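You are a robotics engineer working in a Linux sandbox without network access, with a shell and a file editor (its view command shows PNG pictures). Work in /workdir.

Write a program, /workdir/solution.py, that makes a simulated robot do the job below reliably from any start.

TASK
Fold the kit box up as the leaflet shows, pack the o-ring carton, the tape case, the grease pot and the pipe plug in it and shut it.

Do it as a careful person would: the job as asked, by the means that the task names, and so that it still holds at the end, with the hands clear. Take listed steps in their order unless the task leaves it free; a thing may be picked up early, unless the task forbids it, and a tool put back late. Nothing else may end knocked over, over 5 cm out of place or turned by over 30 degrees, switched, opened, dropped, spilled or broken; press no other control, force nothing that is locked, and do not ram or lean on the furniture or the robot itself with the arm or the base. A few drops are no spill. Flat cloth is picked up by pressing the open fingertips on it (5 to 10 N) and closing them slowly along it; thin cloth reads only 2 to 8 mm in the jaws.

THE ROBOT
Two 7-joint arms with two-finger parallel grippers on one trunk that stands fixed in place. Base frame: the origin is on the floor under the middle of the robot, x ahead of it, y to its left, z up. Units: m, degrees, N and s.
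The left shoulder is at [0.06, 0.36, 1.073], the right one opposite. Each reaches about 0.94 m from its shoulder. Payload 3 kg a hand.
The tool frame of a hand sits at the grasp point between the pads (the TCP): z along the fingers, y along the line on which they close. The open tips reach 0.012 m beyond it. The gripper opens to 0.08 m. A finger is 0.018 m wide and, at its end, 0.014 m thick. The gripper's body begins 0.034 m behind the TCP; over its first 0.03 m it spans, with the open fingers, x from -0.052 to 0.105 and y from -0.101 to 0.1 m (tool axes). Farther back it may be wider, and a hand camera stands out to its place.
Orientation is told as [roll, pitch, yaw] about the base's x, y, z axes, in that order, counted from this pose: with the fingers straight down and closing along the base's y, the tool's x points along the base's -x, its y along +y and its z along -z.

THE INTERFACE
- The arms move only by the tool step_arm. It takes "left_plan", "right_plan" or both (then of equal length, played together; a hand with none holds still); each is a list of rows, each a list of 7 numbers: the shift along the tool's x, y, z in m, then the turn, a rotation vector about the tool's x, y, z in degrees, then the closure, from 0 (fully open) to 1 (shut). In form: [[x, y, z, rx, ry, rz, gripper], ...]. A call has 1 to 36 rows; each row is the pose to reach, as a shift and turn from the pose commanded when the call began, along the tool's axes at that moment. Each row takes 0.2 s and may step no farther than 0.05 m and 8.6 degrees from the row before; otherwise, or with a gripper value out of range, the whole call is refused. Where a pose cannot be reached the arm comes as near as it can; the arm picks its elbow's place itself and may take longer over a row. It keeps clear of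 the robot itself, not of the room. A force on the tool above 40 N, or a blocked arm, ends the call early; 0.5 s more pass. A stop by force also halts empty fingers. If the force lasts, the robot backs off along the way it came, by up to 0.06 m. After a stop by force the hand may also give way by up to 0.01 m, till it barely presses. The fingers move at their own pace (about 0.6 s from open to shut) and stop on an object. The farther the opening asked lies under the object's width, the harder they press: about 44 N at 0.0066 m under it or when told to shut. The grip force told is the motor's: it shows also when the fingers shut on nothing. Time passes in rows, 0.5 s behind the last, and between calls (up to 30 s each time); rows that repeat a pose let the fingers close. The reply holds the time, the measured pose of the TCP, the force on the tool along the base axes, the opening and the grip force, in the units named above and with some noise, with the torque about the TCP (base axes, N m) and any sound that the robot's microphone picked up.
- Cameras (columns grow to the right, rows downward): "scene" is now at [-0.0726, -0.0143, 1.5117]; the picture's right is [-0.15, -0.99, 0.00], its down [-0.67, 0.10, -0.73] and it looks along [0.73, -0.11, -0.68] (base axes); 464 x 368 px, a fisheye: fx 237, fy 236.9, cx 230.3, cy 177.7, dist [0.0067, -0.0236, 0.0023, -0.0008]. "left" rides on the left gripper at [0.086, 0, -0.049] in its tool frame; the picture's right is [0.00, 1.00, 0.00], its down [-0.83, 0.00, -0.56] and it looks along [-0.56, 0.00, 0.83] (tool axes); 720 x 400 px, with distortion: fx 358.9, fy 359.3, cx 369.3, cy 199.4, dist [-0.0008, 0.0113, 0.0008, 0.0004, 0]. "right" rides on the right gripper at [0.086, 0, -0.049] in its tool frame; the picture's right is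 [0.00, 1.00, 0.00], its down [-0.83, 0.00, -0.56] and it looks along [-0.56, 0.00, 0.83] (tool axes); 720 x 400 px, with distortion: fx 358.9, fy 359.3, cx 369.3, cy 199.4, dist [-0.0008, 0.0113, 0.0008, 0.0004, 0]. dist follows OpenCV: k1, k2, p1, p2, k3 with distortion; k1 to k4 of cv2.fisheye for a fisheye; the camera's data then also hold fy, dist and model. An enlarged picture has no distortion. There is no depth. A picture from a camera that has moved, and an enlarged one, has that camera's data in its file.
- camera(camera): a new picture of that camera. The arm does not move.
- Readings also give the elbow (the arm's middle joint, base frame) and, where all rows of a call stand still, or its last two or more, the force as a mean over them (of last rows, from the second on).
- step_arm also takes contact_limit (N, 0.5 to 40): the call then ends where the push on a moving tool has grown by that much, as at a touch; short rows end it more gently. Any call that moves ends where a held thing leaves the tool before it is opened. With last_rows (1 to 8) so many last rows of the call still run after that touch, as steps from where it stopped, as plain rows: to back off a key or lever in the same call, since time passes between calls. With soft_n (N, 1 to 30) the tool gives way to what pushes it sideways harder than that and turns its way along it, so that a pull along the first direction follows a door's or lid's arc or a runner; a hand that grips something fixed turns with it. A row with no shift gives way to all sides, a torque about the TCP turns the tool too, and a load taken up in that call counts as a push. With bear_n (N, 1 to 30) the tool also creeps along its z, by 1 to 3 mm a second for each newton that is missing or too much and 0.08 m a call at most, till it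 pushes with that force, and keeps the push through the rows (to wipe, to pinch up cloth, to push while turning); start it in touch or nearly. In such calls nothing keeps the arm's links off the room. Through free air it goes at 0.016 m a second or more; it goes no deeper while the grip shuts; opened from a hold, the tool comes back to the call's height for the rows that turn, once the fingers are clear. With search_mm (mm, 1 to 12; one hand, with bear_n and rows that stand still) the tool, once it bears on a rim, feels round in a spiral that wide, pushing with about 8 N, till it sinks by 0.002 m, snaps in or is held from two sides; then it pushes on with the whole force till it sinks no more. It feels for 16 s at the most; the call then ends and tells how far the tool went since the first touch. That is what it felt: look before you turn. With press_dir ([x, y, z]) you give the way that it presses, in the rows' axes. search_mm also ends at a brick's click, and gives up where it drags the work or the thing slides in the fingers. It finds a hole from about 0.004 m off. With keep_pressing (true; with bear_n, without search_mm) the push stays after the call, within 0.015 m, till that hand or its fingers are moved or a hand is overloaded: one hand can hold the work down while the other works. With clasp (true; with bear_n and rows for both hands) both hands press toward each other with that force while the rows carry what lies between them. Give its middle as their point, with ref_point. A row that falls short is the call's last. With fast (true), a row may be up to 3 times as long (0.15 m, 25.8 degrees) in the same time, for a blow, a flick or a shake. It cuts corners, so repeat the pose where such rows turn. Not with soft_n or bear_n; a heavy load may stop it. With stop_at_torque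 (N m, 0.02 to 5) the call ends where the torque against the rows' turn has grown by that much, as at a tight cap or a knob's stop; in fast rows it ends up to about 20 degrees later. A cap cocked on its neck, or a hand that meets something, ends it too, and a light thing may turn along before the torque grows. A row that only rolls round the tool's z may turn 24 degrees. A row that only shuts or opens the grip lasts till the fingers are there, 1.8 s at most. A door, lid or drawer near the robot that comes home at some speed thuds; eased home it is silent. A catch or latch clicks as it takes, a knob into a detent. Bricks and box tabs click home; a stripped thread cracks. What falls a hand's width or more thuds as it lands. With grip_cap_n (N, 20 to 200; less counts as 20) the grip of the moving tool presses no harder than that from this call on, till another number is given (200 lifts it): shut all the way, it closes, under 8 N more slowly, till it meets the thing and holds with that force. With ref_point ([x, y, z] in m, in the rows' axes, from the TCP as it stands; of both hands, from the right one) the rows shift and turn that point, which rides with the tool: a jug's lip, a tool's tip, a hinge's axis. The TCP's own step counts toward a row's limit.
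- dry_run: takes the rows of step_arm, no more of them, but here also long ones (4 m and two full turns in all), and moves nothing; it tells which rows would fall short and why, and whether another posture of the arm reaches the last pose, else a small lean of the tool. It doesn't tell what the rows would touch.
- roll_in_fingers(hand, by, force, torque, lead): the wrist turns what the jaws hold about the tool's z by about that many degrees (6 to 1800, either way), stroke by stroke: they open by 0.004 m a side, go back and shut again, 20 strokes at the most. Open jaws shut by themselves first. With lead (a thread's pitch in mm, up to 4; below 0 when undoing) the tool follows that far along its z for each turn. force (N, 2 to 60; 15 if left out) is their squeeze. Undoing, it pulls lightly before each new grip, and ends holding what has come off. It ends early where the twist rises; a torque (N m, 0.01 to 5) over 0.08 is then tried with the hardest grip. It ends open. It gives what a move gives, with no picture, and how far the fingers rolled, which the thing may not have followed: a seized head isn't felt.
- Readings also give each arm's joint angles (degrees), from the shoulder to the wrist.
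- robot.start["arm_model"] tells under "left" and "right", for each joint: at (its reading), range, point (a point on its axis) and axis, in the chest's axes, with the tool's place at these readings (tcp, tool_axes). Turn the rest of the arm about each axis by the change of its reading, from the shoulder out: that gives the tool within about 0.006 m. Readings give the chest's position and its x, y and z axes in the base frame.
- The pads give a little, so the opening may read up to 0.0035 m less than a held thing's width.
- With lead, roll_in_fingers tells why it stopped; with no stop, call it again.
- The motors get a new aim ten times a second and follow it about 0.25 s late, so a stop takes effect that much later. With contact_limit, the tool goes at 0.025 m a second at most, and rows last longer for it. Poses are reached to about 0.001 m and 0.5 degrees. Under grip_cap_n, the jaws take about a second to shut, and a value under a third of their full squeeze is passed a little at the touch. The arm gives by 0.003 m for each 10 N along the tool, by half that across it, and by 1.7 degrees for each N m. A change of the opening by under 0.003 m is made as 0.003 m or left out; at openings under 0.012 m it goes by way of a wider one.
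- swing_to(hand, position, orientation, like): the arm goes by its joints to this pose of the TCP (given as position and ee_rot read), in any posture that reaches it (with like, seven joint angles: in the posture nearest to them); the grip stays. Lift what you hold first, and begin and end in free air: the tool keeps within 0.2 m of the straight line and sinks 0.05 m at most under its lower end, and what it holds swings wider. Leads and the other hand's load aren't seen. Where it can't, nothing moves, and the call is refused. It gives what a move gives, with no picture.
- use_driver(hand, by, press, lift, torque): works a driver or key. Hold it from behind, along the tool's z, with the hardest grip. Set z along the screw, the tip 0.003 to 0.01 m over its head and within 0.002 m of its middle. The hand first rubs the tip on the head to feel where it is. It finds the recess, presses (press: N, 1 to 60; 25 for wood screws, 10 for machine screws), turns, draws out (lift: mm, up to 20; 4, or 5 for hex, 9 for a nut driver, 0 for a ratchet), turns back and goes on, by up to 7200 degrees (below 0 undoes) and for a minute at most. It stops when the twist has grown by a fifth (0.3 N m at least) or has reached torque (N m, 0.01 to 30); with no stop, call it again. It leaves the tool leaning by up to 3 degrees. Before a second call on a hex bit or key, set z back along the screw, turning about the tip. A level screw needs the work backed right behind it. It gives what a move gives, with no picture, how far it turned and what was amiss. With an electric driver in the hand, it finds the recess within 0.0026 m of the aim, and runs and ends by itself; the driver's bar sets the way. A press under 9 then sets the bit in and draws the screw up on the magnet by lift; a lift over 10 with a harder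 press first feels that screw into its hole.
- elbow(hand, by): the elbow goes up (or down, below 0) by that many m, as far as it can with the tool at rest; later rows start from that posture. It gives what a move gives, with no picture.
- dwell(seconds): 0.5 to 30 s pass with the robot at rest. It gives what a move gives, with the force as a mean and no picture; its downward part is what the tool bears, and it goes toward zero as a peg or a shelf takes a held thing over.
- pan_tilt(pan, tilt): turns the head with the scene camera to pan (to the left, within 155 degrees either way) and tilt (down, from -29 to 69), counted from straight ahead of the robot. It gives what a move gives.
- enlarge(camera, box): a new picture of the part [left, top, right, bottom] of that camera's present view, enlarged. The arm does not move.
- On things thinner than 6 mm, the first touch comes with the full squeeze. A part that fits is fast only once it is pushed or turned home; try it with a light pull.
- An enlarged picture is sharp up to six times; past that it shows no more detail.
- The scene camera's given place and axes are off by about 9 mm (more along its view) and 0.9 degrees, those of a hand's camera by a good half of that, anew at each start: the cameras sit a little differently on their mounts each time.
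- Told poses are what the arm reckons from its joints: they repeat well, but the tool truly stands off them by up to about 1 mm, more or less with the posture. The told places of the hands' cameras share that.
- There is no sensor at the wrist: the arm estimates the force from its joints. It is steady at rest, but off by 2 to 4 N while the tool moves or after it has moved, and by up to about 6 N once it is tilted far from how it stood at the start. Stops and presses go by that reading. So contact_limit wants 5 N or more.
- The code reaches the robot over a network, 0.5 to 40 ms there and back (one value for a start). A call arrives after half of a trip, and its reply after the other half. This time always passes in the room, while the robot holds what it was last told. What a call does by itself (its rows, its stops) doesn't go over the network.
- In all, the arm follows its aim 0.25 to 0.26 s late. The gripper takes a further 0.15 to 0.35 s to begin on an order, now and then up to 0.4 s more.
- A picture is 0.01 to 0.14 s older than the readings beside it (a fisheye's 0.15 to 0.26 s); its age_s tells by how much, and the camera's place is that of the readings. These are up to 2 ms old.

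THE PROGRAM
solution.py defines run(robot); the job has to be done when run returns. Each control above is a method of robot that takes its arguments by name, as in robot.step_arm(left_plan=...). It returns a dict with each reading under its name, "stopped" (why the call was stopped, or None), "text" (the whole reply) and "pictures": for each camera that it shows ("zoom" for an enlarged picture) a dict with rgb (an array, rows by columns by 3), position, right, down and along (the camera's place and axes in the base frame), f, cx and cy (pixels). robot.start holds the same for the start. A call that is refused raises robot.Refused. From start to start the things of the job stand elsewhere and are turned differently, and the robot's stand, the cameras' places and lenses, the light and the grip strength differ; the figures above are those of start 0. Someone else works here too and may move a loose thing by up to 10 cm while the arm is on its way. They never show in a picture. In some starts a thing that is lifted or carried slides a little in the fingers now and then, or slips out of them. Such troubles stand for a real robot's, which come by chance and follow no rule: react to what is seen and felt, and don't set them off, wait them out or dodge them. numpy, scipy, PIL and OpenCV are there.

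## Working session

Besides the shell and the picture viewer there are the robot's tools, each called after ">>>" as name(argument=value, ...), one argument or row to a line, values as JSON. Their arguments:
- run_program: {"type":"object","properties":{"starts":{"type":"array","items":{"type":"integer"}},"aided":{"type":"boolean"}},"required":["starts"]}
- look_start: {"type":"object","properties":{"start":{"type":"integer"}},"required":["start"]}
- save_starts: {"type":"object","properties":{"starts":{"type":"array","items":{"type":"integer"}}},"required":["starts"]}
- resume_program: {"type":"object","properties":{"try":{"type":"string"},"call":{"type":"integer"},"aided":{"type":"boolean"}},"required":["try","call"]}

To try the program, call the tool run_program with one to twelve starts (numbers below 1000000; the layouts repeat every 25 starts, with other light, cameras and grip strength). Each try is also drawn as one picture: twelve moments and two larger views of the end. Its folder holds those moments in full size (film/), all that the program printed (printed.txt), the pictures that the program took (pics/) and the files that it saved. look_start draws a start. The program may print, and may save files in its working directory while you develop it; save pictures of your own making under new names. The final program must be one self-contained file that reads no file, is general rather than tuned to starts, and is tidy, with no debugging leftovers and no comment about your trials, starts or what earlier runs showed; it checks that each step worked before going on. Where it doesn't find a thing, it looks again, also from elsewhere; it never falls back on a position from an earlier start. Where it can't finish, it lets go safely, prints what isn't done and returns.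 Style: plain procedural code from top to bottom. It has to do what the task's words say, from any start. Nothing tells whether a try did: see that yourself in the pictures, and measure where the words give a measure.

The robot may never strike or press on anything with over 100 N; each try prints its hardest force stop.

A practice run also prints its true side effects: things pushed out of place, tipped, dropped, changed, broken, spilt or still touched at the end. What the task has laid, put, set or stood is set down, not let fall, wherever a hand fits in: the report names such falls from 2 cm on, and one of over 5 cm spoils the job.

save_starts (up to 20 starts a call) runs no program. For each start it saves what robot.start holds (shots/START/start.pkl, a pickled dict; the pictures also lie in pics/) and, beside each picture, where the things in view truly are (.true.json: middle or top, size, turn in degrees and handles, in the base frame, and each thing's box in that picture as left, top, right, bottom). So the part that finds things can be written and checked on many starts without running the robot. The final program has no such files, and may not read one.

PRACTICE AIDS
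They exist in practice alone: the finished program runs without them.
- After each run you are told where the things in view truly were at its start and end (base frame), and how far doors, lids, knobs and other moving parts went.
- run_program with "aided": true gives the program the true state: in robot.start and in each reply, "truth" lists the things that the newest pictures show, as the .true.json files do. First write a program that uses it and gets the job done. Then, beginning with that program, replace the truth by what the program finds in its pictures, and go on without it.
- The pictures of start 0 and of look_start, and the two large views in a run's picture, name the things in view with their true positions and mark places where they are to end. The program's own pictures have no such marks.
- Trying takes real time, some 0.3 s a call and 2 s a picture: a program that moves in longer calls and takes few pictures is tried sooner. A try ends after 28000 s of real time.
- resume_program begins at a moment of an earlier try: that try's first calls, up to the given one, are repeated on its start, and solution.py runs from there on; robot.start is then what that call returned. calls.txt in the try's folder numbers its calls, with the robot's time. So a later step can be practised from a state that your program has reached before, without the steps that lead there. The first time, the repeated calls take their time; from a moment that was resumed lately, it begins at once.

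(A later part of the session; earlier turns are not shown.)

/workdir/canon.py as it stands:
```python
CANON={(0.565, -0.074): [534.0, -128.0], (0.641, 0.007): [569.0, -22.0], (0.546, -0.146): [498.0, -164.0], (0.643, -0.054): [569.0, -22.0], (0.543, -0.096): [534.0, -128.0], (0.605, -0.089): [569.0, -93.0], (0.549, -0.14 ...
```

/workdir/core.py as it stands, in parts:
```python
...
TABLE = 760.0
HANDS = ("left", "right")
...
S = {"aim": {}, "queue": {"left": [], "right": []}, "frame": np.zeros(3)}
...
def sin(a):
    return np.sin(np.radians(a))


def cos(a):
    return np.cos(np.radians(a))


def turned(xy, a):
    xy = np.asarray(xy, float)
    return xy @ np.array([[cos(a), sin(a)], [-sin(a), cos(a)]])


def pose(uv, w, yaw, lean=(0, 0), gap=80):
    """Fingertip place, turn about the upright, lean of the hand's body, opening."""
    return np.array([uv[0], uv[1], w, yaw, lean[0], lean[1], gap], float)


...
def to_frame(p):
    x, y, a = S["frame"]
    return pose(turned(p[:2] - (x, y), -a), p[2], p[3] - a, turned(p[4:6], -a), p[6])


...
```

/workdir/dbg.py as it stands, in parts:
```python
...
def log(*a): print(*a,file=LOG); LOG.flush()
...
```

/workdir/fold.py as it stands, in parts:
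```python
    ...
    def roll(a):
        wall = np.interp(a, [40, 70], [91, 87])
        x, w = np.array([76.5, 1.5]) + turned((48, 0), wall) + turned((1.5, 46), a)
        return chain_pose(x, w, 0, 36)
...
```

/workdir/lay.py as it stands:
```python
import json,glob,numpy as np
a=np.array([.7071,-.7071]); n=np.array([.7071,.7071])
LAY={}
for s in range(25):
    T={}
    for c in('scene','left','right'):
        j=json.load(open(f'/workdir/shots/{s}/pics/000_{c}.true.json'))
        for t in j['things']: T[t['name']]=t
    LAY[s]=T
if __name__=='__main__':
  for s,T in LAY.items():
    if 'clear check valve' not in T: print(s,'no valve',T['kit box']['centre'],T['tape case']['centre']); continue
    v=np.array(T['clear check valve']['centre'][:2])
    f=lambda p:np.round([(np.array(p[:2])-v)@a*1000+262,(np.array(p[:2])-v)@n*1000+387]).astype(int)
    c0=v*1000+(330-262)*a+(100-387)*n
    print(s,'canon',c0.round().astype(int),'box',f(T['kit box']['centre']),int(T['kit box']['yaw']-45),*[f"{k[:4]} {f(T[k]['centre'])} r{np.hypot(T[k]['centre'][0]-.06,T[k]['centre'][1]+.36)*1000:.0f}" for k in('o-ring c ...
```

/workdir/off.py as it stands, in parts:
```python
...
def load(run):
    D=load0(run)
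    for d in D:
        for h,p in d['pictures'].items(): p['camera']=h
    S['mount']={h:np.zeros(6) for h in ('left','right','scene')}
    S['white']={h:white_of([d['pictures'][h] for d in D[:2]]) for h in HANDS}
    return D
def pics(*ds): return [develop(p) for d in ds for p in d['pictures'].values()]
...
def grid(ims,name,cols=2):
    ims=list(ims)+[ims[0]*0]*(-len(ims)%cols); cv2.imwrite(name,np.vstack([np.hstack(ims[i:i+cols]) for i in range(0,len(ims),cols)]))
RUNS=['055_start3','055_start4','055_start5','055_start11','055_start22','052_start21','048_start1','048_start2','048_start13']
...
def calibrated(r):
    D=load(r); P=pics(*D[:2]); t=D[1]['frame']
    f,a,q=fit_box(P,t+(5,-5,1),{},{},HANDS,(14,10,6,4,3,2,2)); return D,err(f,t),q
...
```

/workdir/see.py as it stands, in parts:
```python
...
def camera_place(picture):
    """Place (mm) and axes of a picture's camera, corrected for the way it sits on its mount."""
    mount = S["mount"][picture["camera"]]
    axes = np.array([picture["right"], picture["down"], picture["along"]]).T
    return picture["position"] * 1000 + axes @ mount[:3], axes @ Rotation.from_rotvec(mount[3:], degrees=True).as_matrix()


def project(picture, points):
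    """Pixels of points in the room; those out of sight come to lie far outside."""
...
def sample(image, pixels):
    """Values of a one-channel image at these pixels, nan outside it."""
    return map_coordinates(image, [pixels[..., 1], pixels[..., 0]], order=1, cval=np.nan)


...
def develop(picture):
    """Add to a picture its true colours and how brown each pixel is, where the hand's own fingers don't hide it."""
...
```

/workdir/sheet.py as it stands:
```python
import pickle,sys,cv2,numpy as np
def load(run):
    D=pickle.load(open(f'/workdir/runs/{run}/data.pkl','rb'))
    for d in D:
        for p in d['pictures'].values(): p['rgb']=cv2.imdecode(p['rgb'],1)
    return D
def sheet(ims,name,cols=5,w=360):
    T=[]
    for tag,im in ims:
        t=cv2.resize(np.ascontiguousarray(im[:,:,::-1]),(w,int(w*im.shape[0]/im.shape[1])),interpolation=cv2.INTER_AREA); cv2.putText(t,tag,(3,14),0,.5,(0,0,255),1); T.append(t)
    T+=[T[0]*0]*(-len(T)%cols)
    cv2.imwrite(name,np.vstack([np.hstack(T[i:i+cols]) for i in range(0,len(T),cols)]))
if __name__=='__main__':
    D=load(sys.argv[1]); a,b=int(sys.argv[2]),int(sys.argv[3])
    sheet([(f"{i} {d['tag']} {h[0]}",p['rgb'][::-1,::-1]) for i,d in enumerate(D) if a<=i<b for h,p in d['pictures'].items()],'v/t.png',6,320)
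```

View /workdir/v/t.png

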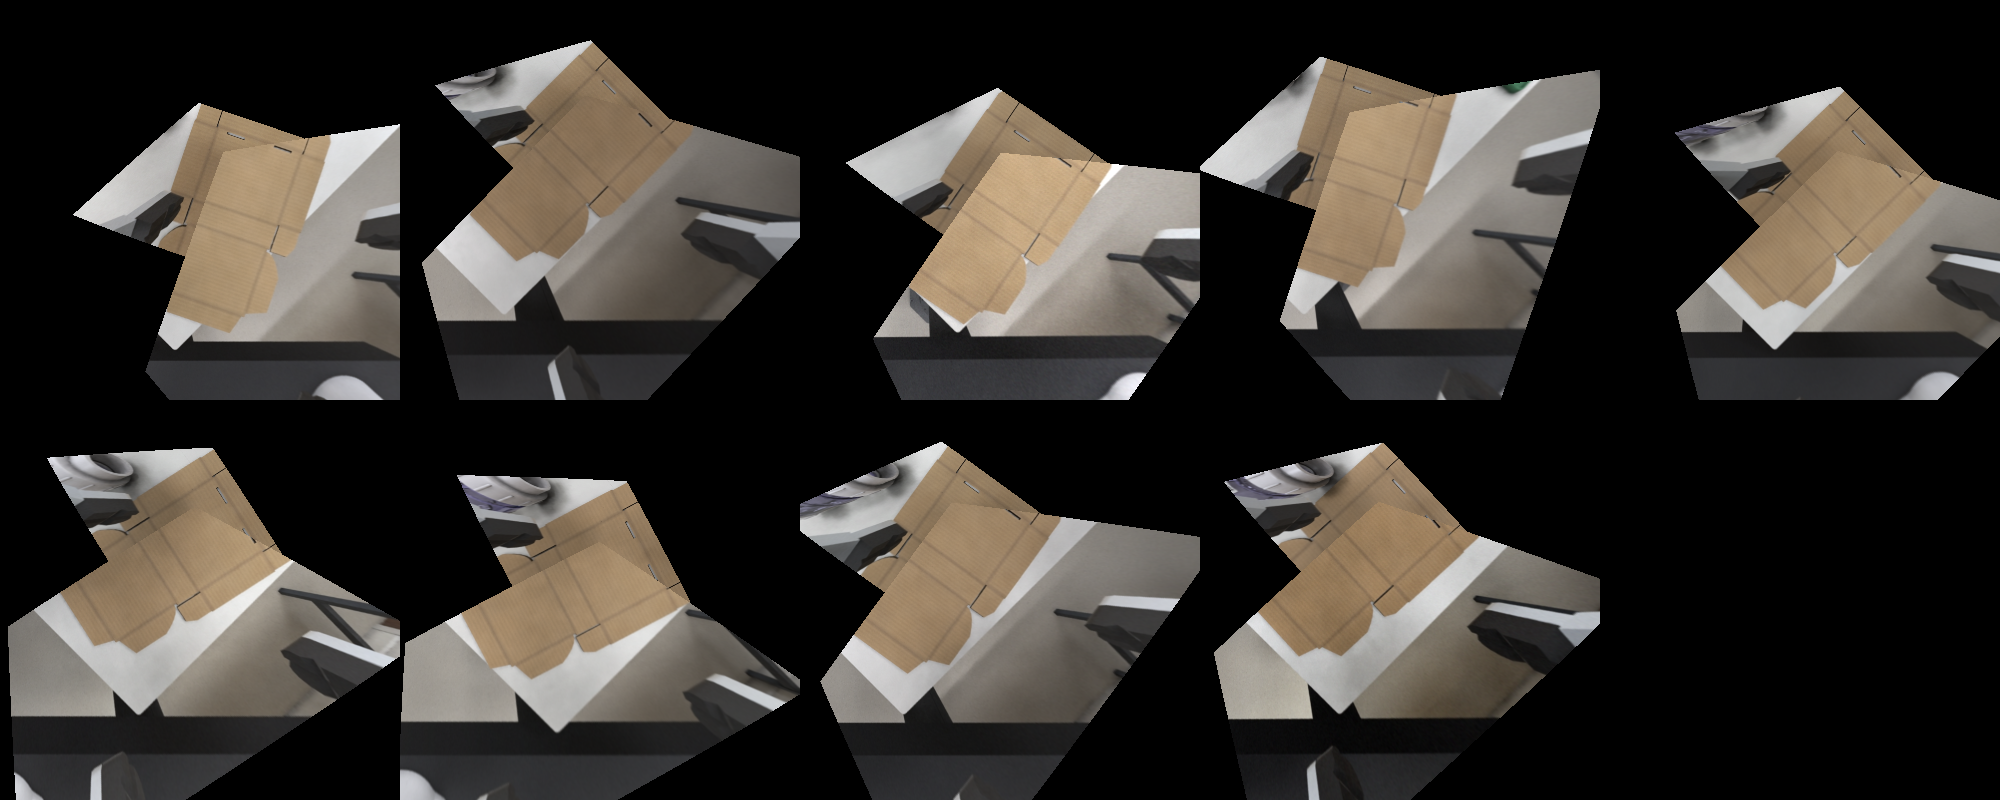

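```bash
cd /workdir; cat >> see.py <<'E'


def find_corner(pictures, frame):
    """The table's corner behind the blank's right, and the direction of the edge that runs along the blank."""
    along, across = np.arange(-560, 500, 3.0), np.arange(-330, 330, 3.0)
    for p in pictures:
        r, g, b = np.moveaxis(p["colour"] + 5, -1, 0)
        p["pale"] = np.log(g / np.percentile(np.min(p["colour"], -1), 97)) - 2 * abs(np.log(r / b))

    def edges(a):
        flat = turned(np.stack(np.meshgrid(along, across, indexing="ij"), -1), a) + frame[:2]
        steps = np.zeros((2, len(along), len(across)))
        for p in pictures:
            pixels = project(p, np.dstack([flat, np.full(flat.shape[:2], TABLE)]))
            pale, card = sample(p["pale"], pixels), sample(p["card"], pixels)
            for axis in (0, 1):
                inner, outer = np.roll(pale, -1, axis), np.roll(pale, 1, axis)
                steps[axis] += np.nan_to_num(np.clip((inner - outer - 0.05) / 0.25, 0, 1) * (inner > -0.4) * (np.roll(card, 2, axis) < 0.8))
        near = np.cumsum(steps[0, :, ::-1], 1)[:, ::-1]
        side = np.cumsum(steps[1, ::-1], 0)[::-1]
        score = cv2.GaussianBlur(np.sqrt(near * side) + (near + side) / 4, (3, 3), 0)[2:np.searchsorted(along, -200), 2:np.searchsorted(across, -50)]
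        i, j = np.unravel_index(np.argmax(score), score.shape)
        return score[i, j], a, along[i + 2], across[j + 2]

    _, a, _, _ = max(edges(a) for a in frame[2] + np.arange(-42, 43, 2))
    score, a, u, v = max(edges(b) for b in a + np.arange(-1.5, 1.6, 0.5))
    return np.append(frame[:2] + turned((u, v), a), a), score
E
cat > t.py <<'E'
from off import *
from canon import CANON
from lay import LAY
for r in RUNS:
    D,e,q=calibrated(r); s=int(r.split('start')[1]); P=pics(*D[:2]); f=D[1]['frame']
    d=pickle.load(open(f'shots/{s}/start.pkl','rb'))
    for h in HANDS: d['pictures'][h]['camera']=h
    k=LAY[s]['kit box']['centre']; goal=CANON[min(CANON,key=lambda c:np.hypot(c[0]-k[0],c[1]-k[1]))]
    t0=time.time(); c,sc=find_corner(P+[develop(d['pictures'][h]) for h in HANDS],f); t1=time.time()-t0
    c2,sc2=find_corner(P,f)
    print(r,c,round(sc),turned(c[:2]+turned((330,100),c[2])-goal,45),'|',c2,round(sc2),round(t1,1))
E
python3 t.py
```

```text
055_start3 [197.8   2.2 -45.4] 199 [1.  2.9] | [198.7  -3.  -44.9] 113 2.6
055_start4 [266.9 142.7 -45.4] 191 [0.5 0.7] | [266.9 142.7 -45.4] 77 2.6
055_start5 [231.4  31.9 -44.9] 178 [ 2.9 -0.4] | [233.6  34.  -44.9] 82 2.6
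055_start11 [269.1 146.5 -45.6] 245 [-0.1  3.4] | [269.9 141.1 -45.1] 111 2.6
055_start22 [199.8   2.  -45.5] 161 [2.6 3.7] | [199.    2.9 -46. ] 107 2.6
052_start21 [266.6  73.5 -45.6] 469 [-0.6  0.4] | [266.6  73.5 -45.6] 201 2.7
048_start1 [233.3  35.1 -45.2] 252 [2.4 1.6] | [233.3  35.1 -45.2] 187 2.7
048_start2 [269.2 144.4 -45.4] 255 [1.  3.5] | [269.2 144.4 -45.4] 186 2.7
048_start13 [266.6  71.3 -45.2] 290 [0.3 1.4] | [270.9  71.3 -45.2] 183 2.7
```

```bash
cd /workdir; grep -n -A32 "^#.* tray" runs/055_start4/log.txt | sed -E 's/\[ +/[/g; s/ +/ /g' | cut -c1-170; cat > t.py <<'E'
from off import *
D=load('055_start4')
for d in D:
    if 'carton' in d['tag']:
        S['frame']=d['frame']; t=d['truth']['o-ring carton']; print(d['tag'],to_frame(d['aim']['right']),to_frame(pose(np.array(t['centre'])*1000,t['centre'][2]*1000-760,t['yaw'])),t['tilt'])
grid([d['pictures']['right']['rgb'][::-1,::-1,::-1] for d in D if 'carton' in d['tag'] or d['tag'] in('packed','tray')],'v/t.png')
E
python3 t.py
```

```text
38:#98 tray t=252 R[308.6 -28.8 190.6] F[-1. 1. -0.] g79.8 q[27 -33 26 -160] | RBE=85 box[-0. 0. 1.] y-0 t0
39-#100 over tape case t=253 R[372.1 29.4 84.4] F[-1. -0. -2.] g73.9 q[17 -40 13 -155] | box[-0. 0. 1.] y-0 t0
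40-#102 gripped t=259 R[398.1 58.4 11.9] F[-2. 1. -2.] g51.0 q[22 -34 23 -169] | box[-0. 0. 1.] y-0 t0
41-#103 over box t=263 R[-23.7 -26.4 96.1] F[-0. -1. 0.] g51.0 q[22 -16 41 -96] | box[-0. 0. 1.] y-0 t0
42- STOP 106 stopped in row 6 (right hand): the force on the tool changed by as much as was asked; the commanded pose now lies on the row's line, as far along as the tool
43-#106 down t=266 R[-23.8 -26. 23.3] F[-1. -1. 0.] g51.0 q[19 -21 34 -93] | box[-0. 0. 1.] y-0 t0
44-#107 placed t=269 R[-24.2 -26.6 95.4] F[0. -1. 0.] g61.0 q[23 -17 41 -95] | box[-0. 0. 1.] y-0 t0
45-tape case [-31.2 -25.2 13. ] 0 -53.06318367416563
46-#108 over o-ring carton t=271 R[267.1 60.2 84.4] F[-1. 1. 0.] g61.0 q[-3 -47 46 -87] | box[-0. 0. 1.] y-0 t0
47-#110 gripped t=276 R[306.3 60.1 12.2] F[-1. 1. 3.] g37.5 q[-3 -45 45 -90] | box[-0. 0. 1.] y-0 t0
48-#111 over box t=279 R[29. 27.1 95.9] F[0. 1. 1.] g37.5 q[22 -18 49 -99] | box[-0. 0. 1.] y-0 t0
49-#114 down t=282 R[28.5 27.3 24.1] F[-1. -1. 3.] g37.5 q[19 -21 43 -97] | box[-0. 0. 1.] y-0 t0
50-#115 placed t=285 R[29.1 26.5 95.3] F[0. -0. 1.] g47.3 q[22 -18 49 -99] | box[-0. 0. 1.] y-0 t0
51-o-ring carton [12.9 27. 14. ] 0 -0.06318367416562864
52-#116 over grease pot t=287 R[301.5 -23.7 85. ] F[-2. -0. 1.] g58.5 q[26 -25 64 -170] | box[-0. 0. 1.] y-0 t0
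53-#118 gripped t=292 R[301.5 -23.9 10.3] F[-2. -1. 1.] g35.0 q[24 -26 59 -170] | box[-0. 0. 1.] y-0 t0
54-#119 over box t=296 R[34.1 -35.9 95.6] F[1. -0. 0.] g35.0 q[24 -18 42 -101] | box[-0. 0. 1.] y-0 t0
55- STOP 122 stopped in row 6 (right hand): the force on the tool changed by as much as was asked; the commanded pose now lies on the row's line, as far along as the tool
56-#122 down t=299 R[34.2 -35.9 9. ] F[-1. 0. 1.] g35.0 q[20 -23 34 -98] | box[-0. 0. 1.] y-0 t0
57-#123 placed t=302 R[33.4 -35.7 95.8] F[-0. -1. 1.] g44.8 q[24 -18 42 -100] | box[-0. 0. 1.] y-0 t0
58-grease pot [33.7 -36.3 14. ] 0 -50.06318367416563
59-#124 over pipe plug t=304 R[382.7 -35.6 85.7] F[1. 0. 1.] g53.8 q[25 -30 43 -166] | box[-0. 0. 1.] y-0 t0
60-#126 gripped t=310 R[395.4 -25.6 12.4] F[-1. -0. 0.] g31.1 q[23 -30 43 -169] | box[-0. 0. 1.] y-0 t0
61-#127 over box t=314 R[-32.1 38.2 96.3] F[0. -1. 1.] g31.1 q[24 -20 48 -92] | box[-0. 0. 1.] y-0 t0
62- STOP 130 stopped in row 6 (right hand): the force on the tool changed by as much as was asked; the commanded pose now lies on the row's line, as far along as the tool
63-#130 down t=318 R[-31.7 38.8 14.7] F[-1. 0. 2.] g31.1 q[21 -24 42 -90] | box[0. 1. 1.] y-0 t0
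64-#131 placed t=321 R[-32.2 38.2 96.2] F[0. 1. 1.] g41.2 q[24 -20 48 -92] | box[0. 1. 1.] y-0 t0
65-pipe plug [-33.5 39.2 14. ] 0 -31.06318367416563
66-#132 packed t=322 R[69.2 -1.4 120.7] F[-1. -1. -1.] g80.1 q[24 -18 50 -103] | box[0. 1. 1.] y-0 t0
67-#134 lid 70 t=328 L[-6.1 -109.8 76.9] F[-2. 0. 0.] g79.8 q[21 -32 21 23] R[88. -111. 38.6] F[-0. -2. -1.] g80.1 q[31 -4 47 -123] | BW=90 LBE=90 lid=69 box[1. -1. 1.] y
68-#135 tucked t=334 L[-2.4 -109.7 64.7] F[-1. -2. 2.] g79.8 q[20 -32 21 23] R[75.8 9.3 57.5] F[-0. -2. 2.] g80.1 q[54 -45 59 -92] | lid=81 LF=98 box[2. -1. 1.] y1 t0
69-#136 home t=341 L[0.2 -109.6 49.5] F[-4. 1. 15.] g79.8 q[17 -34 20 25] R[111.3 8.6 65.7] F[-1. -0. 1.] g80.1 q[53 -44 62 -96] | lid=92 LF=88 box[2. -1. 1.] y1 t0
70-#137 clear t=345 L[-170.2 -0.1 129.9] F[0. 1. 1.] g79.8 q[32 -12 38 -2] R[129.6 -0.8 100.3] F[-0. -1. 3.] g80.1 q[52 -47 61 -93] | BW=87 lid=91 RBE=89 box[2. -1. 1.] y
o-ring carton [267.1  60.2  84.4 178.8 -39.    0.8  61. ] [302.1  59.8  15.   -1.1   0.    0.   80. ] 0
carry o-ring carton [ 29.   27.1  95.9 180.    0.    0.   37.5] [ 27.8  27.4 101.   -0.1   0.    0.   80. ] 39
```

View /workdir/v/t.png

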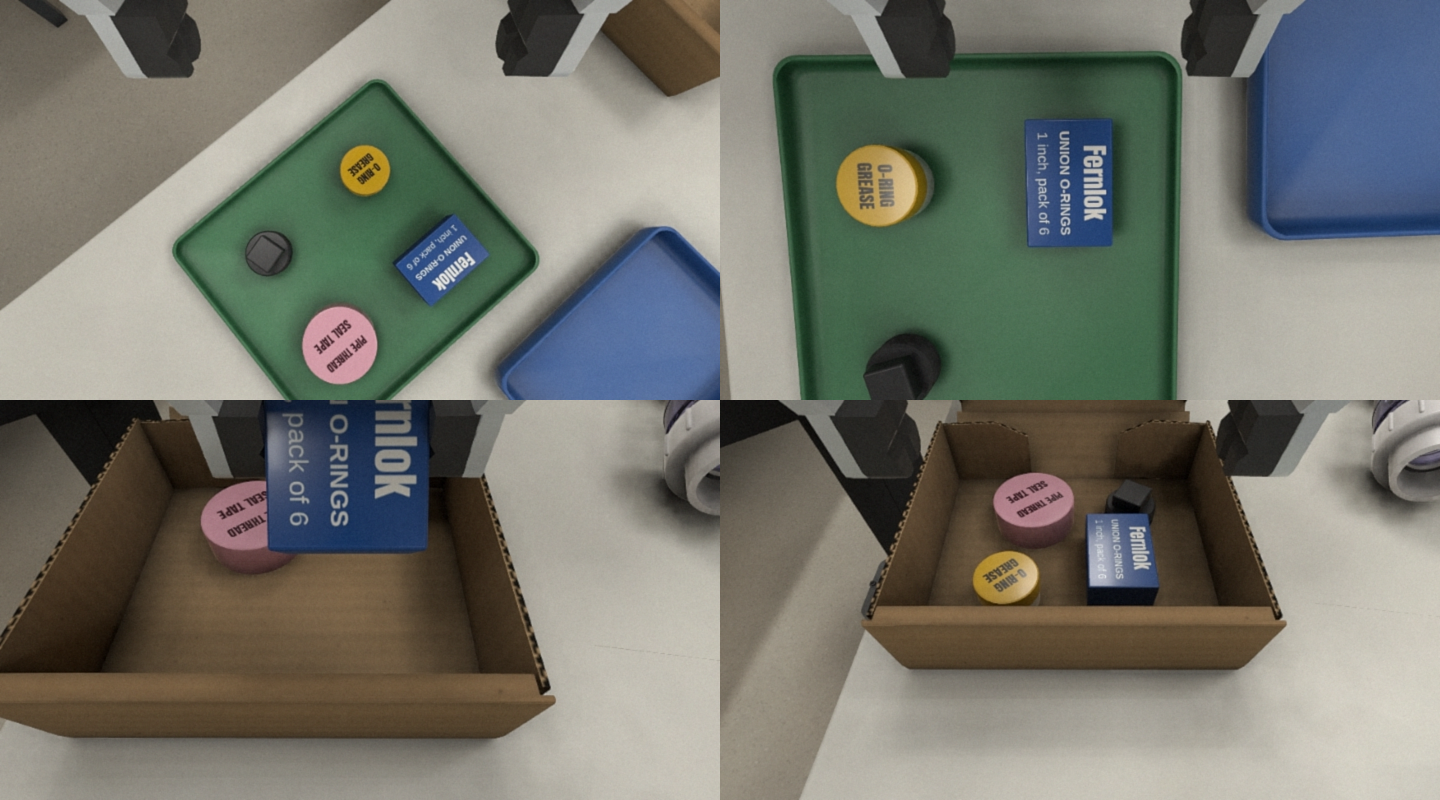

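```bash
cd /workdir; cat kin.py | head -60; cat > t.py <<'E'
import numpy as np
from lay import LAY
def need(p,off,lim,w=11):
    r=np.array(p[:2])*1000-(60,-360); d=np.degrees(np.arctan2(-r[1],-r[0]))
    for lean in range(60):
        a=np.radians(lean); b=np.radians(d+off); up=np.array([np.sin(a)*np.cos(b),np.sin(a)*np.sin(b),np.cos(a)])
        j=np.r_[r,w-313]+222*up; perp=j-up*(j@up); 
        if np.linalg.norm(j-88*perp/np.linalg.norm(perp))<lim: return lean
    return 99
for s,T in LAY.items():
    o=f'{s:2d}'
    for n in('tape case','grease pot','pipe plug','o-ring carton'):
        if n not in T: continue
        p=T[n]['centre']; r=np.array(p[:2])*1000-(60,-360); d=np.degrees(np.arctan2(-r[1],-r[0]))%360
        o+=f" | {n[:4]} r{np.hypot(*r):.0f} {need(p,-15,700):2d} {need(p,-15,712):2d}"
    y=T[n]['yaw']; yaw=120+(y-120)%90
    print(o,f'yaw {y:.0f} dir {d:.0f} off {yaw-d:.0f}',need(p,yaw-d,700),need(p,yaw-d,712))
E
python3 t.py; python3 -c "
import pickle;d=pickle.load(open('/workdir/shots/0/start.pkl','rb'));print([j['range'] for j in d['arm_model']['right']['joints']] if 'joints' in d['arm_model']['right'] else d['arm_model']['right'])"
```

```text
import numpy as np, pickle
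from scipy.spatial.transform import Rotation as Rot
AM=pickle.load(open('/workdir/shots/15/start.pkl','rb'))['arm_model']
CH=np.array([0,0,1.073])
def fk(h,q):
    m=AM[h]; R=np.eye(3); t=np.zeros(3); P=[];A=[]
    for i in range(7):
        a=R@np.array(m['axis'][i]); a/=np.linalg.norm(a); p=R@np.array(m['point'][i])+t
        P.append(p+CH);A.append(a)
        Q=Rot.from_rotvec(a*np.radians(q[i]-m['at'][i])).as_matrix()
        R=Q@R; t=Q@(t-p)+p
    return R@np.array(m['tcp'])+t+CH, R@np.array(m['tool_axes']).T, np.array(P), np.array(A)
def ik(h,q,p,Rg,it=12,pull=0.0,q0=None):
    q=np.array(q,float); rng=np.array(AM[h]['range'])
    for _ in range(it):
        x,R,P,A=fk(h,q)
        e=np.r_[p-x,Rot.from_matrix(Rg@R.T).as_rotvec()*.3]
        J=np.r_[np.cross(A,x-P).T,A.T*.3]
        Ji=J.T@np.linalg.inv(J@J.T+1e-5*np.eye(6))
        dq=Ji@e
        if pull: dq+=(np.eye(7)-Ji@J)@np.radians(q0-q)*pull
        q=np.clip(q+np.degrees(dq)*min(1,.3/max(np.abs(dq).max(),1e-9)),rng[:,0],rng[:,1])
        if np.linalg.norm(e)<1e-4 and not pull: break
    x,R,P,A=fk(h,q)
    return q,np.linalg.norm(p-x)*1000,np.degrees(Rot.from_matrix(Rg@R.T).magnitude())
def segs(h,q):
    x,R,P,A=fk(h,q); return [P[1],P[3],P[5],P[6],x-R[:,2]*.1]
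def gap(ql,qr):
    def pts(s): return np.concatenate([np.linspace(s[i],s[i+1],12) for i in range(1,4)])
    a,b=pts(segs('left',ql)),pts(segs('right',qr))
    return np.linalg.norm(a[:,None]-b[None],axis=2).min()*1000
 0 | tape r892 99 39 | grea r769  0  0 | pipe r847 21 17 | o-ri r820 12  8 yaw -32 dir 188 off -40 15 10
 1 | tape r847 21 17 | grea r724  0  0 | pipe r801  6  2 | o-ri r776  0  0 yaw -38 dir 182 off -40 0 0
 2 | tape r876 36 29 | grea r753  0  0 | pipe r818 11  7 | o-ri r816 10  6 yaw -43 dir 189 off -52 17 10
 3 | tape r797  4  1 | grea r674  0  0 | pipe r747  0  0 | o-ri r730  0  0 yaw -46 dir 179 off -45 0 0
 4 | tape r895 99 41 | grea r773  0  0 | pipe r835 17 12 | o-ri r839 18 14 yaw -45 dir 189 off -54 37 26
 5 | tape r831 15 11 | grea r707  0  0 | pipe r778  0  0 | o-ri r767  0  0 yaw -45 dir 183 off -48 0 0
 6 | tape r857 25 20 | grea r733  0  0 | pipe r802  6  2 | o-ri r794  4  0 yaw -43 dir 186 off -49 5 0
 7 | tape r798  5  1 | grea r674  0  0 | pipe r746  0  0 | o-ri r732  0  0 yaw -47 dir 179 off -46 0 0
 8 | tape r872 33 27 | grea r748  0  0 | o-ri r802  6  2 yaw -34 dir 189 off -43 8 3
 9 | tape r856 25 20 | grea r733  0  0 | pipe r797  4  1 | o-ri r797  4  1 yaw -42 dir 191 off -53 7 1
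10 | tape r836 17 13 | grea r712  0  0 | pipe r776  0  0 | o-ri r778  0  0 yaw -42 dir 191 off -53 0 0
11 | tape r783  0  0 | grea r802  6  2 | pipe r728  0  0 | o-ri r853 24 19 yaw -132 dir 187 off -49 44 31
12 | tape r818 11  7 | grea r694  0  0 | pipe r760  0  0 | o-ri r758  0  0 yaw -49 dir 183 off -52 0 0
13 | tape r841 19 15 | grea r723  0  0 | pipe r772  0  0 | o-ri r798  5  1 yaw -57 dir 188 off -65 11 2
14 | tape r875 35 28 | grea r753  0  0 | pipe r815 10  6 | o-ri r819 11  7 yaw -45 dir 189 off -54 20 13
15 | tape r855 24 19 | grea r731  0  0 | pipe r798  5  1 | o-ri r795  4  0 yaw -46 dir 185 off -51 6 0
16 | tape r860 27 21 | grea r737  0  0 | pipe r799  5  1 | o-ri r803  6  3 yaw -43 dir 191 off -54 10 4
17 | tape r729  0  0 | grea r852 23 18 | pipe r794  3  0 | o-ri r791  3  0 yaw 139 dir 184 off -45 3 0
18 | tape r885 44 33 | grea r761  0  0 | pipe r834 16 12 | o-ri r818 11  7 yaw -35 dir 190 off -45 15 10
19 | tape r884 43 33 | grea r761  0  0 | pipe r824 13  9 | o-ri r827 14 10 yaw -44 dir 190 off -54 25 17
20 | tape r829 15 11 | grea r714  0  0 | pipe r760  0  0 | o-ri r790  2  0 yaw -55 dir 192 off -67 5 0
21 | tape r869 32 25 | grea r745  0  0 | pipe r819 11  7 | o-ri r803  6  2 yaw -39 dir 186 off -45 8 3
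22 | tape r707  0  0 | grea r720  0  0 | pipe r771  0  0 | o-ri r649  0  0 yaw 51 dir 175 off -34 0 0
23 | tape r732  0  0 | grea r845 20 16 | pipe r809  8  4 | o-ri r770  0  0 yaw 122 dir 183 off -61 0 0
24 | tape r864 29 23 | grea r744  0  0 | pipe r800  5  2 | o-ri r816 10  6 yaw -47 dir 192 off -59 21 12
{'at': [-1.94, -32.68, 0.28, 155.78, -0.01, 56.65, -1.81], 'range': [[-164.0, 164.0], [-99.0, 99.0], [-164.0, 164.0], [6.0, 174.0], [-164.0, 164.0], [-33.0, 179.0], [-209.0, 119.0]], 'point': [[0.06, -0.36, 0.0], [0.06, -0.36, 0.0], [-0.1105, -0.3542, 0.266], [-0.0411, -0.3562, 0.3105], [0.3255, -0.3675, 0.1699], [0.3255, -0.3675, 0.1699], [0.4139, -0.3704, 0.0633]], 'axis': [[0.0, 0.0, 1.0], [0.0339, 0.9994, 0.0], [-0.5396, 0.0183, 0.8417], [0.0298, 0.9996, -0.0026], [0.8373, -0.0264, -0.5461], [0.0297, 0.9996, -0.0028], [0.0043, -0.0029, -1.0]], 'slides': [False, False, False, False, False, False, False], 'tcp': [0.4143, -0.3707, -0.0367], 'tool_axes': [[-1.0, -0.0019, -0.0043], [-0.0019, 1.0, -0.0029], [0.0043, -0.0029, -1.0]]}
```

```bash
cd /workdir; cat >> see.py <<'E'


# Length, width and height of each thing, and its place in the box.
ITEMS = {"tape case": (52, 52, 20, (-27, -28)), "o-ring carton": (56, 38, 22, (26, 27)),
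         "grease pot": (36, 36, 22, (-38, 37)), "pipe plug": (32, 32, 23, (34, -39))}


def colour_masks(picture, name):
    r, g, b = np.moveaxis(np.log(picture["colour"] + 3), -1, 0)
    if name == "pipe plug":
        grey = (abs(r - g) < 0.17) & (abs(b - g) < 0.2) & (r - b < 0.2)
        return [grey & (g < np.percentile(g, 97) - darker) for darker in (0.55, 1.1)]
    return [{"tape case": (r - g > 0.15) & (b - g > 0.02), "o-ring carton": (b - r > 0.3) & (b - g > 0.12),
             "grease pot": (r - b > 0.85) & (r - g < 0.45) & (g - b > 2 * (r - g)),
             "tray": (g - r > 0.25) & (g - b > 0.1)}[name]]


def item_shape(name):
    """Points that span the coloured part of a thing."""
    length, width, height, _ = ITEMS[name]
    ring = np.array([turned((width / 2, 0), a) for a in range(0, 360, 15)])
    if length > width:
        ring = np.array([(1, 1), (1, -1), (-1, -1), (-1, 1)]) * (length / 2, width / 2)
    layers = {"grease pot": [(1, 15), (1, height)], "pipe plug": [(1, 0), (1, 12), (0.65, height)]}.get(name, [(1, 0), (1, height)])
    return np.concatenate([np.c_[ring * size, np.full(len(ring), TABLE + 3.5 + w)] for size, w in layers])


def on_level(picture, pixel, height):
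    """The point at this height over the table that a pixel of a hand's camera shows."""
    origin, axes = camera_place(picture)
    ray = axes @ [(pixel[0] - picture["cx"]) / picture["f"], (pixel[1] - picture["cy"]) / picture["f"], 1]
    return (origin + ray * (TABLE + height - origin[2]) / min(ray[2], -1e-3))[:2]


def middle_of(contour):
    moments = cv2.moments(contour)
    return np.array([moments["m10"], moments["m01"]]) / max(moments["m00"], 1e-9)


def find_item(picture, name, near, radius):
    """The best match for a thing within radius of near: how well its outline fits, its place and its turn."""
    shape, best = item_shape(name), (0, None, 0)
    rows, columns = picture["rgb"].shape[:2]
    for mask in colour_masks(picture, name):
        mask = cv2.morphologyEx(mask.astype(np.uint8), cv2.MORPH_OPEN, np.ones((3, 3)))
        mask = cv2.morphologyEx(mask, cv2.MORPH_CLOSE, np.ones((5, 5)))
        for contour in cv2.findContours(mask, cv2.RETR_LIST, cv2.CHAIN_APPROX_SIMPLE)[0]:
            left, top, across, down = cv2.boundingRect(contour)
            blob = cv2.convexHull(contour).astype(np.float32)
            area = cv2.contourArea(blob)
            if area < 200 or min(left, top, columns - left - across, rows - top - down) < 2 or cv2.contourArea(contour, True) > -0.5 * area:
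                continue
            seen = on_level(picture, middle_of(blob), 16)
            if np.linalg.norm(seen - near) > radius:
                continue
            for turn in range(0, 180 if name == "o-ring carton" else 1, 2):
                place = seen.copy()
                for _ in range(3):
                    points = np.c_[turned(shape[:, :2], turn) + place, shape[:, 2]]
                    outline = cv2.convexHull(project(picture, points).astype(np.float32))
                    place += seen - on_level(picture, middle_of(outline), 16)
                shared = cv2.intersectConvexConvex(blob, outline)[0]
                fit = shared / (area + cv2.contourArea(outline) - shared)
                if fit > best[0]:
                    best = (fit, place, turn)
    return best
E
cat > t.py <<'E'
from off import *
for r in RUNS[:5]:
    D,e,q=calibrated(r)
    for d in D:
        if d['tag'] in ITEMS or d['tag'] in('tray','packed'):
            p=develop(d['pictures']['right']); o=f"{r[9:]:2s} {d['tag'][:6]:6s}"
            for n in ITEMS:
                t=d['truth'].get(n); near=d['aim']['right'][:2]
                f,pl,tu=find_item(p,n,near,300)
                if f==0: o+=f" | {n[:4]} -{'T' if t else ' '}"+' '*18; continue
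                e=pl-np.array(t['centre'][:2])*1000 if t else np.array([99,99])
                o+=f" | {n[:4]} {f:.2f} {e[0]:5.1f} {e[1]:5.1f} "+(f"{(tu-t['yaw']+90)%180-90:4.0f}" if t and 'carton' in n else '    ')
            print(o)
E
time python3 t.py
```

```text
3  tray   | tape 0.91   1.7  -0.7      | o-ri 0.98   1.0   0.2    0 | grea 0.97   0.3  -0.1      | pipe 0.97   0.6  -1.0     
3  tape c | tape 0.92  -1.3  -0.3      | o-ri 0.87   1.4  -2.2    0 | grea -T                   | pipe 0.93  -0.6  -0.6     
3  o-ring | tape -T                   | o-ri 0.90   1.2  -0.9    0 | grea 0.96   0.4  -0.4      | pipe 0.21 -49.6  66.7     
3  grease | tape -T                   | o-ri -T                   | grea 0.97   0.1  -0.7      | pipe 0.11 -49.7  64.5     
3  pipe p | tape -T                   | o-ri -T                   | grea -T                   | pipe 0.96  -1.0  -0.1     
3  packed | tape 0.86  -1.7   1.5      | o-ri 0.73  -7.1   6.9   -1 | grea -T                   | pipe 0.88  -0.3   1.0     
4  tray   | tape 0.93   0.9   0.4      | o-ri 0.98  -0.4   0.7    1 | grea 0.96  -0.6   0.5      | pipe 0.96  -0.6  -0.5     
4  tape c | tape 0.98   0.6  -0.6      | o-ri 0.57  10.0 -11.4    1 | grea -T                   | pipe -T                  
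4  o-ring | tape -T                   | o-ri 0.99  -0.9  -1.1    1 | grea 0.24 -10.5  -7.8      | pipe 0.06 -55.7  76.6     
4  grease | tape -T                   | o-ri -T                   | grea 0.97   1.0  -0.5      | pipe 0.11 -50.6  66.1     
4  pipe p | tape -T                   | o-ri -T                   | grea -T                   | pipe 0.98  -0.7  -0.3     
4  packed | tape 0.83  -3.5   3.2      | o-ri 0.94  -2.3   2.2   -2 | grea -T                   | pipe 0.61  -5.5   7.3     
5  tray   | tape 0.94   2.1  -0.8      | o-ri 0.98   1.9  -0.2   -1 | grea 0.95   1.4  -0.2      | pipe 0.97   1.5  -0.9     
5  tape c | tape 0.94  -0.7  -1.3      | o-ri -T                   | grea -T                   | pipe 0.15  71.7 179.8     
5  o-ring | tape -T                   | o-ri 0.97  -0.7   2.4    1 | grea 0.96   0.0   1.8      | pipe 0.26 -52.2  67.3     
5  grease | tape -T                   | o-ri -T                   | grea 0.97   0.4  -0.9      | pipe 0.11 -50.7  62.2     
5  pipe p | tape -T                   | o-ri -T                   | grea -T                   | pipe 0.96  -1.1  -0.1     
5  packed | tape 0.90  -1.9   0.8      | o-ri 0.66 -10.4   9.7   -1 | grea 0.46  -8.6  -3.0      | pipe 0.88  -1.9   1.5     
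11 tray   | tape 0.87   2.6  -1.7      | o-ri -T                   | grea 0.93   0.4  -1.6      | pipe 0.95  -0.1  -1.0     
11 tape c | tape 0.95  -1.4  -1.3      | o-ri -T                   | grea 0.90   1.1  -0.5      | pipe 0.94  -2.1   0.6     
11 o-ring | tape -T                   | o-ri 0.98   0.2  -0.4    0 | grea 0.97   0.3  -0.6      | pipe -T                  
22 tray   | tape 0.94   1.6   2.2      | o-ri 0.98   1.5   1.1   -1 | grea 0.46   8.1   5.1      | pipe 0.94   2.4   1.5     
22 tape c | tape 0.93  -1.6   1.6      | o-ri 0.92   0.9   1.5   -1 | grea 0.96   0.9   2.4      | pipe 0.57 -189.7 146.9     
22 o-ring | tape -T                   | o-ri 0.98   0.2  -0.4   -1 | grea 0.96   0.3   0.8      | pipe 0.54 -136.3 -173.2     
22 grease | tape -T                   | o-ri -T                   | grea 0.97   0.5   1.2      | pipe 0.95   0.3   2.6     
22 pipe p | tape -T                   | o-ri -T                   | grea -T                   | pipe 0.96  -0.7   1.2     
22 packed | tape 0.86  -1.1   2.1      | o-ri 0.71  -7.9   8.8   -1 | grea 0.51  -5.8  -3.6      | pipe 0.86  -0.8   2.0     
real	0m5.520s
user	0m5.218s
sys	0m0.442s
```

```bash
cd /workdir; python3 - <<'E'
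s=open('see.py').read()
a=s.index('def colour_masks'); b=s.index('def item_shape')
s=s[:a]+'''def colour_masks(picture, name):
    """Where a picture has a thing's colour, by a looser and a stricter measure."""
    r, g, b = np.moveaxis(np.log(picture["colour"] + 3), -1, 0)
    if name == "pipe plug":
        grey = (abs(r - g) < 0.17) & (abs(b - g) < 0.2) & (r - b < 0.2)
        return [grey & (g < np.percentile(g, 97) - darker) for darker in (0.55, 1.1)]
    if name == "grease pot":
        return [(r > g) & (g - b - 1.5 * (r - g) > yellow) for yellow in (0.17, 0.5)]
    if name == "tape case":
        return [(r - g > pink) & (b - g > (r - g) / 2 - 0.15) for pink in (0.05, 0.17)]
    return [(b - r > blue) & (b - g > 0.4 * blue) for blue in (0.2, 0.45)]


'''+s[b:]
open('see.py','w').write(s)
E
python3 t.py | grep -E "tray|packed|ring" 
```

```text
3  tray   | tape 0.96   1.4  -0.6      | o-ri 0.98   1.0   0.2    0 | grea 0.98   0.2  -0.2      | pipe 0.97   0.6  -1.0     
3  o-ring | tape -T                   | o-ri 0.97  -0.1  -0.0    0 | grea 0.95   0.5  -0.4      | pipe 0.21 -49.6  66.7     
3  packed | tape 0.81  -3.3   3.1      | o-ri 0.74  -7.1   6.9   -1 | grea 0.91  -0.1  -0.6      | pipe 0.88  -0.3   1.0     
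4  tray   | tape 0.96   0.8   0.4      | o-ri 0.98  -0.3   0.7    1 | grea 0.98  -0.7   0.6      | pipe 0.96  -0.6  -0.5     
4  o-ring | tape -T                   | o-ri 0.99  -0.9  -1.0    1 | grea 0.97  -0.4  -0.4      | pipe 0.06 -55.7  76.6     
4  packed | tape 0.79  -4.3   4.3      | o-ri 0.96  -2.8   2.8    0 | grea 0.91  -0.7   0.4      | pipe 0.61  -5.5   7.3     
5  tray   | tape 0.97   2.1  -0.7      | o-ri 0.98   1.9  -0.2    1 | grea 0.98   1.4  -0.3      | pipe 0.97   1.5  -0.9     
5  o-ring | tape -T                   | o-ri 0.97  -0.8   2.5    1 | grea 0.95   0.0   1.8      | pipe 0.26 -52.2  67.3     
5  packed | tape 0.91  -2.0   1.3      | o-ri 0.67 -10.4   9.6   -1 | grea 0.83  -2.6   1.4      | pipe 0.88  -1.9   1.5     
11 tray   | tape 0.98   0.8  -2.0      | o-ri -T                   | grea 0.98   0.5  -1.3      | pipe 0.95  -0.1  -1.0     
11 o-ring | tape -T                   | o-ri 0.99   0.1  -0.4    0 | grea 0.97   0.2  -0.5      | pipe -T                  
22 tray   | tape 0.97   1.7   2.2      | o-ri 0.98   1.6   1.1   -1 | grea 0.98   1.7   1.5      | pipe 0.94   2.4   1.5     
22 o-ring | tape -T                   | o-ri 0.98   0.1  -0.5   -1 | grea 0.96   0.4   0.8      | pipe 0.54 -136.3 -173.2     
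22 packed | tape 0.84  -1.8   3.2      | o-ri 0.73  -7.8   8.5   -1 | grea 0.87  -0.2   0.9      | pipe 0.86  -0.8   2.0     
```

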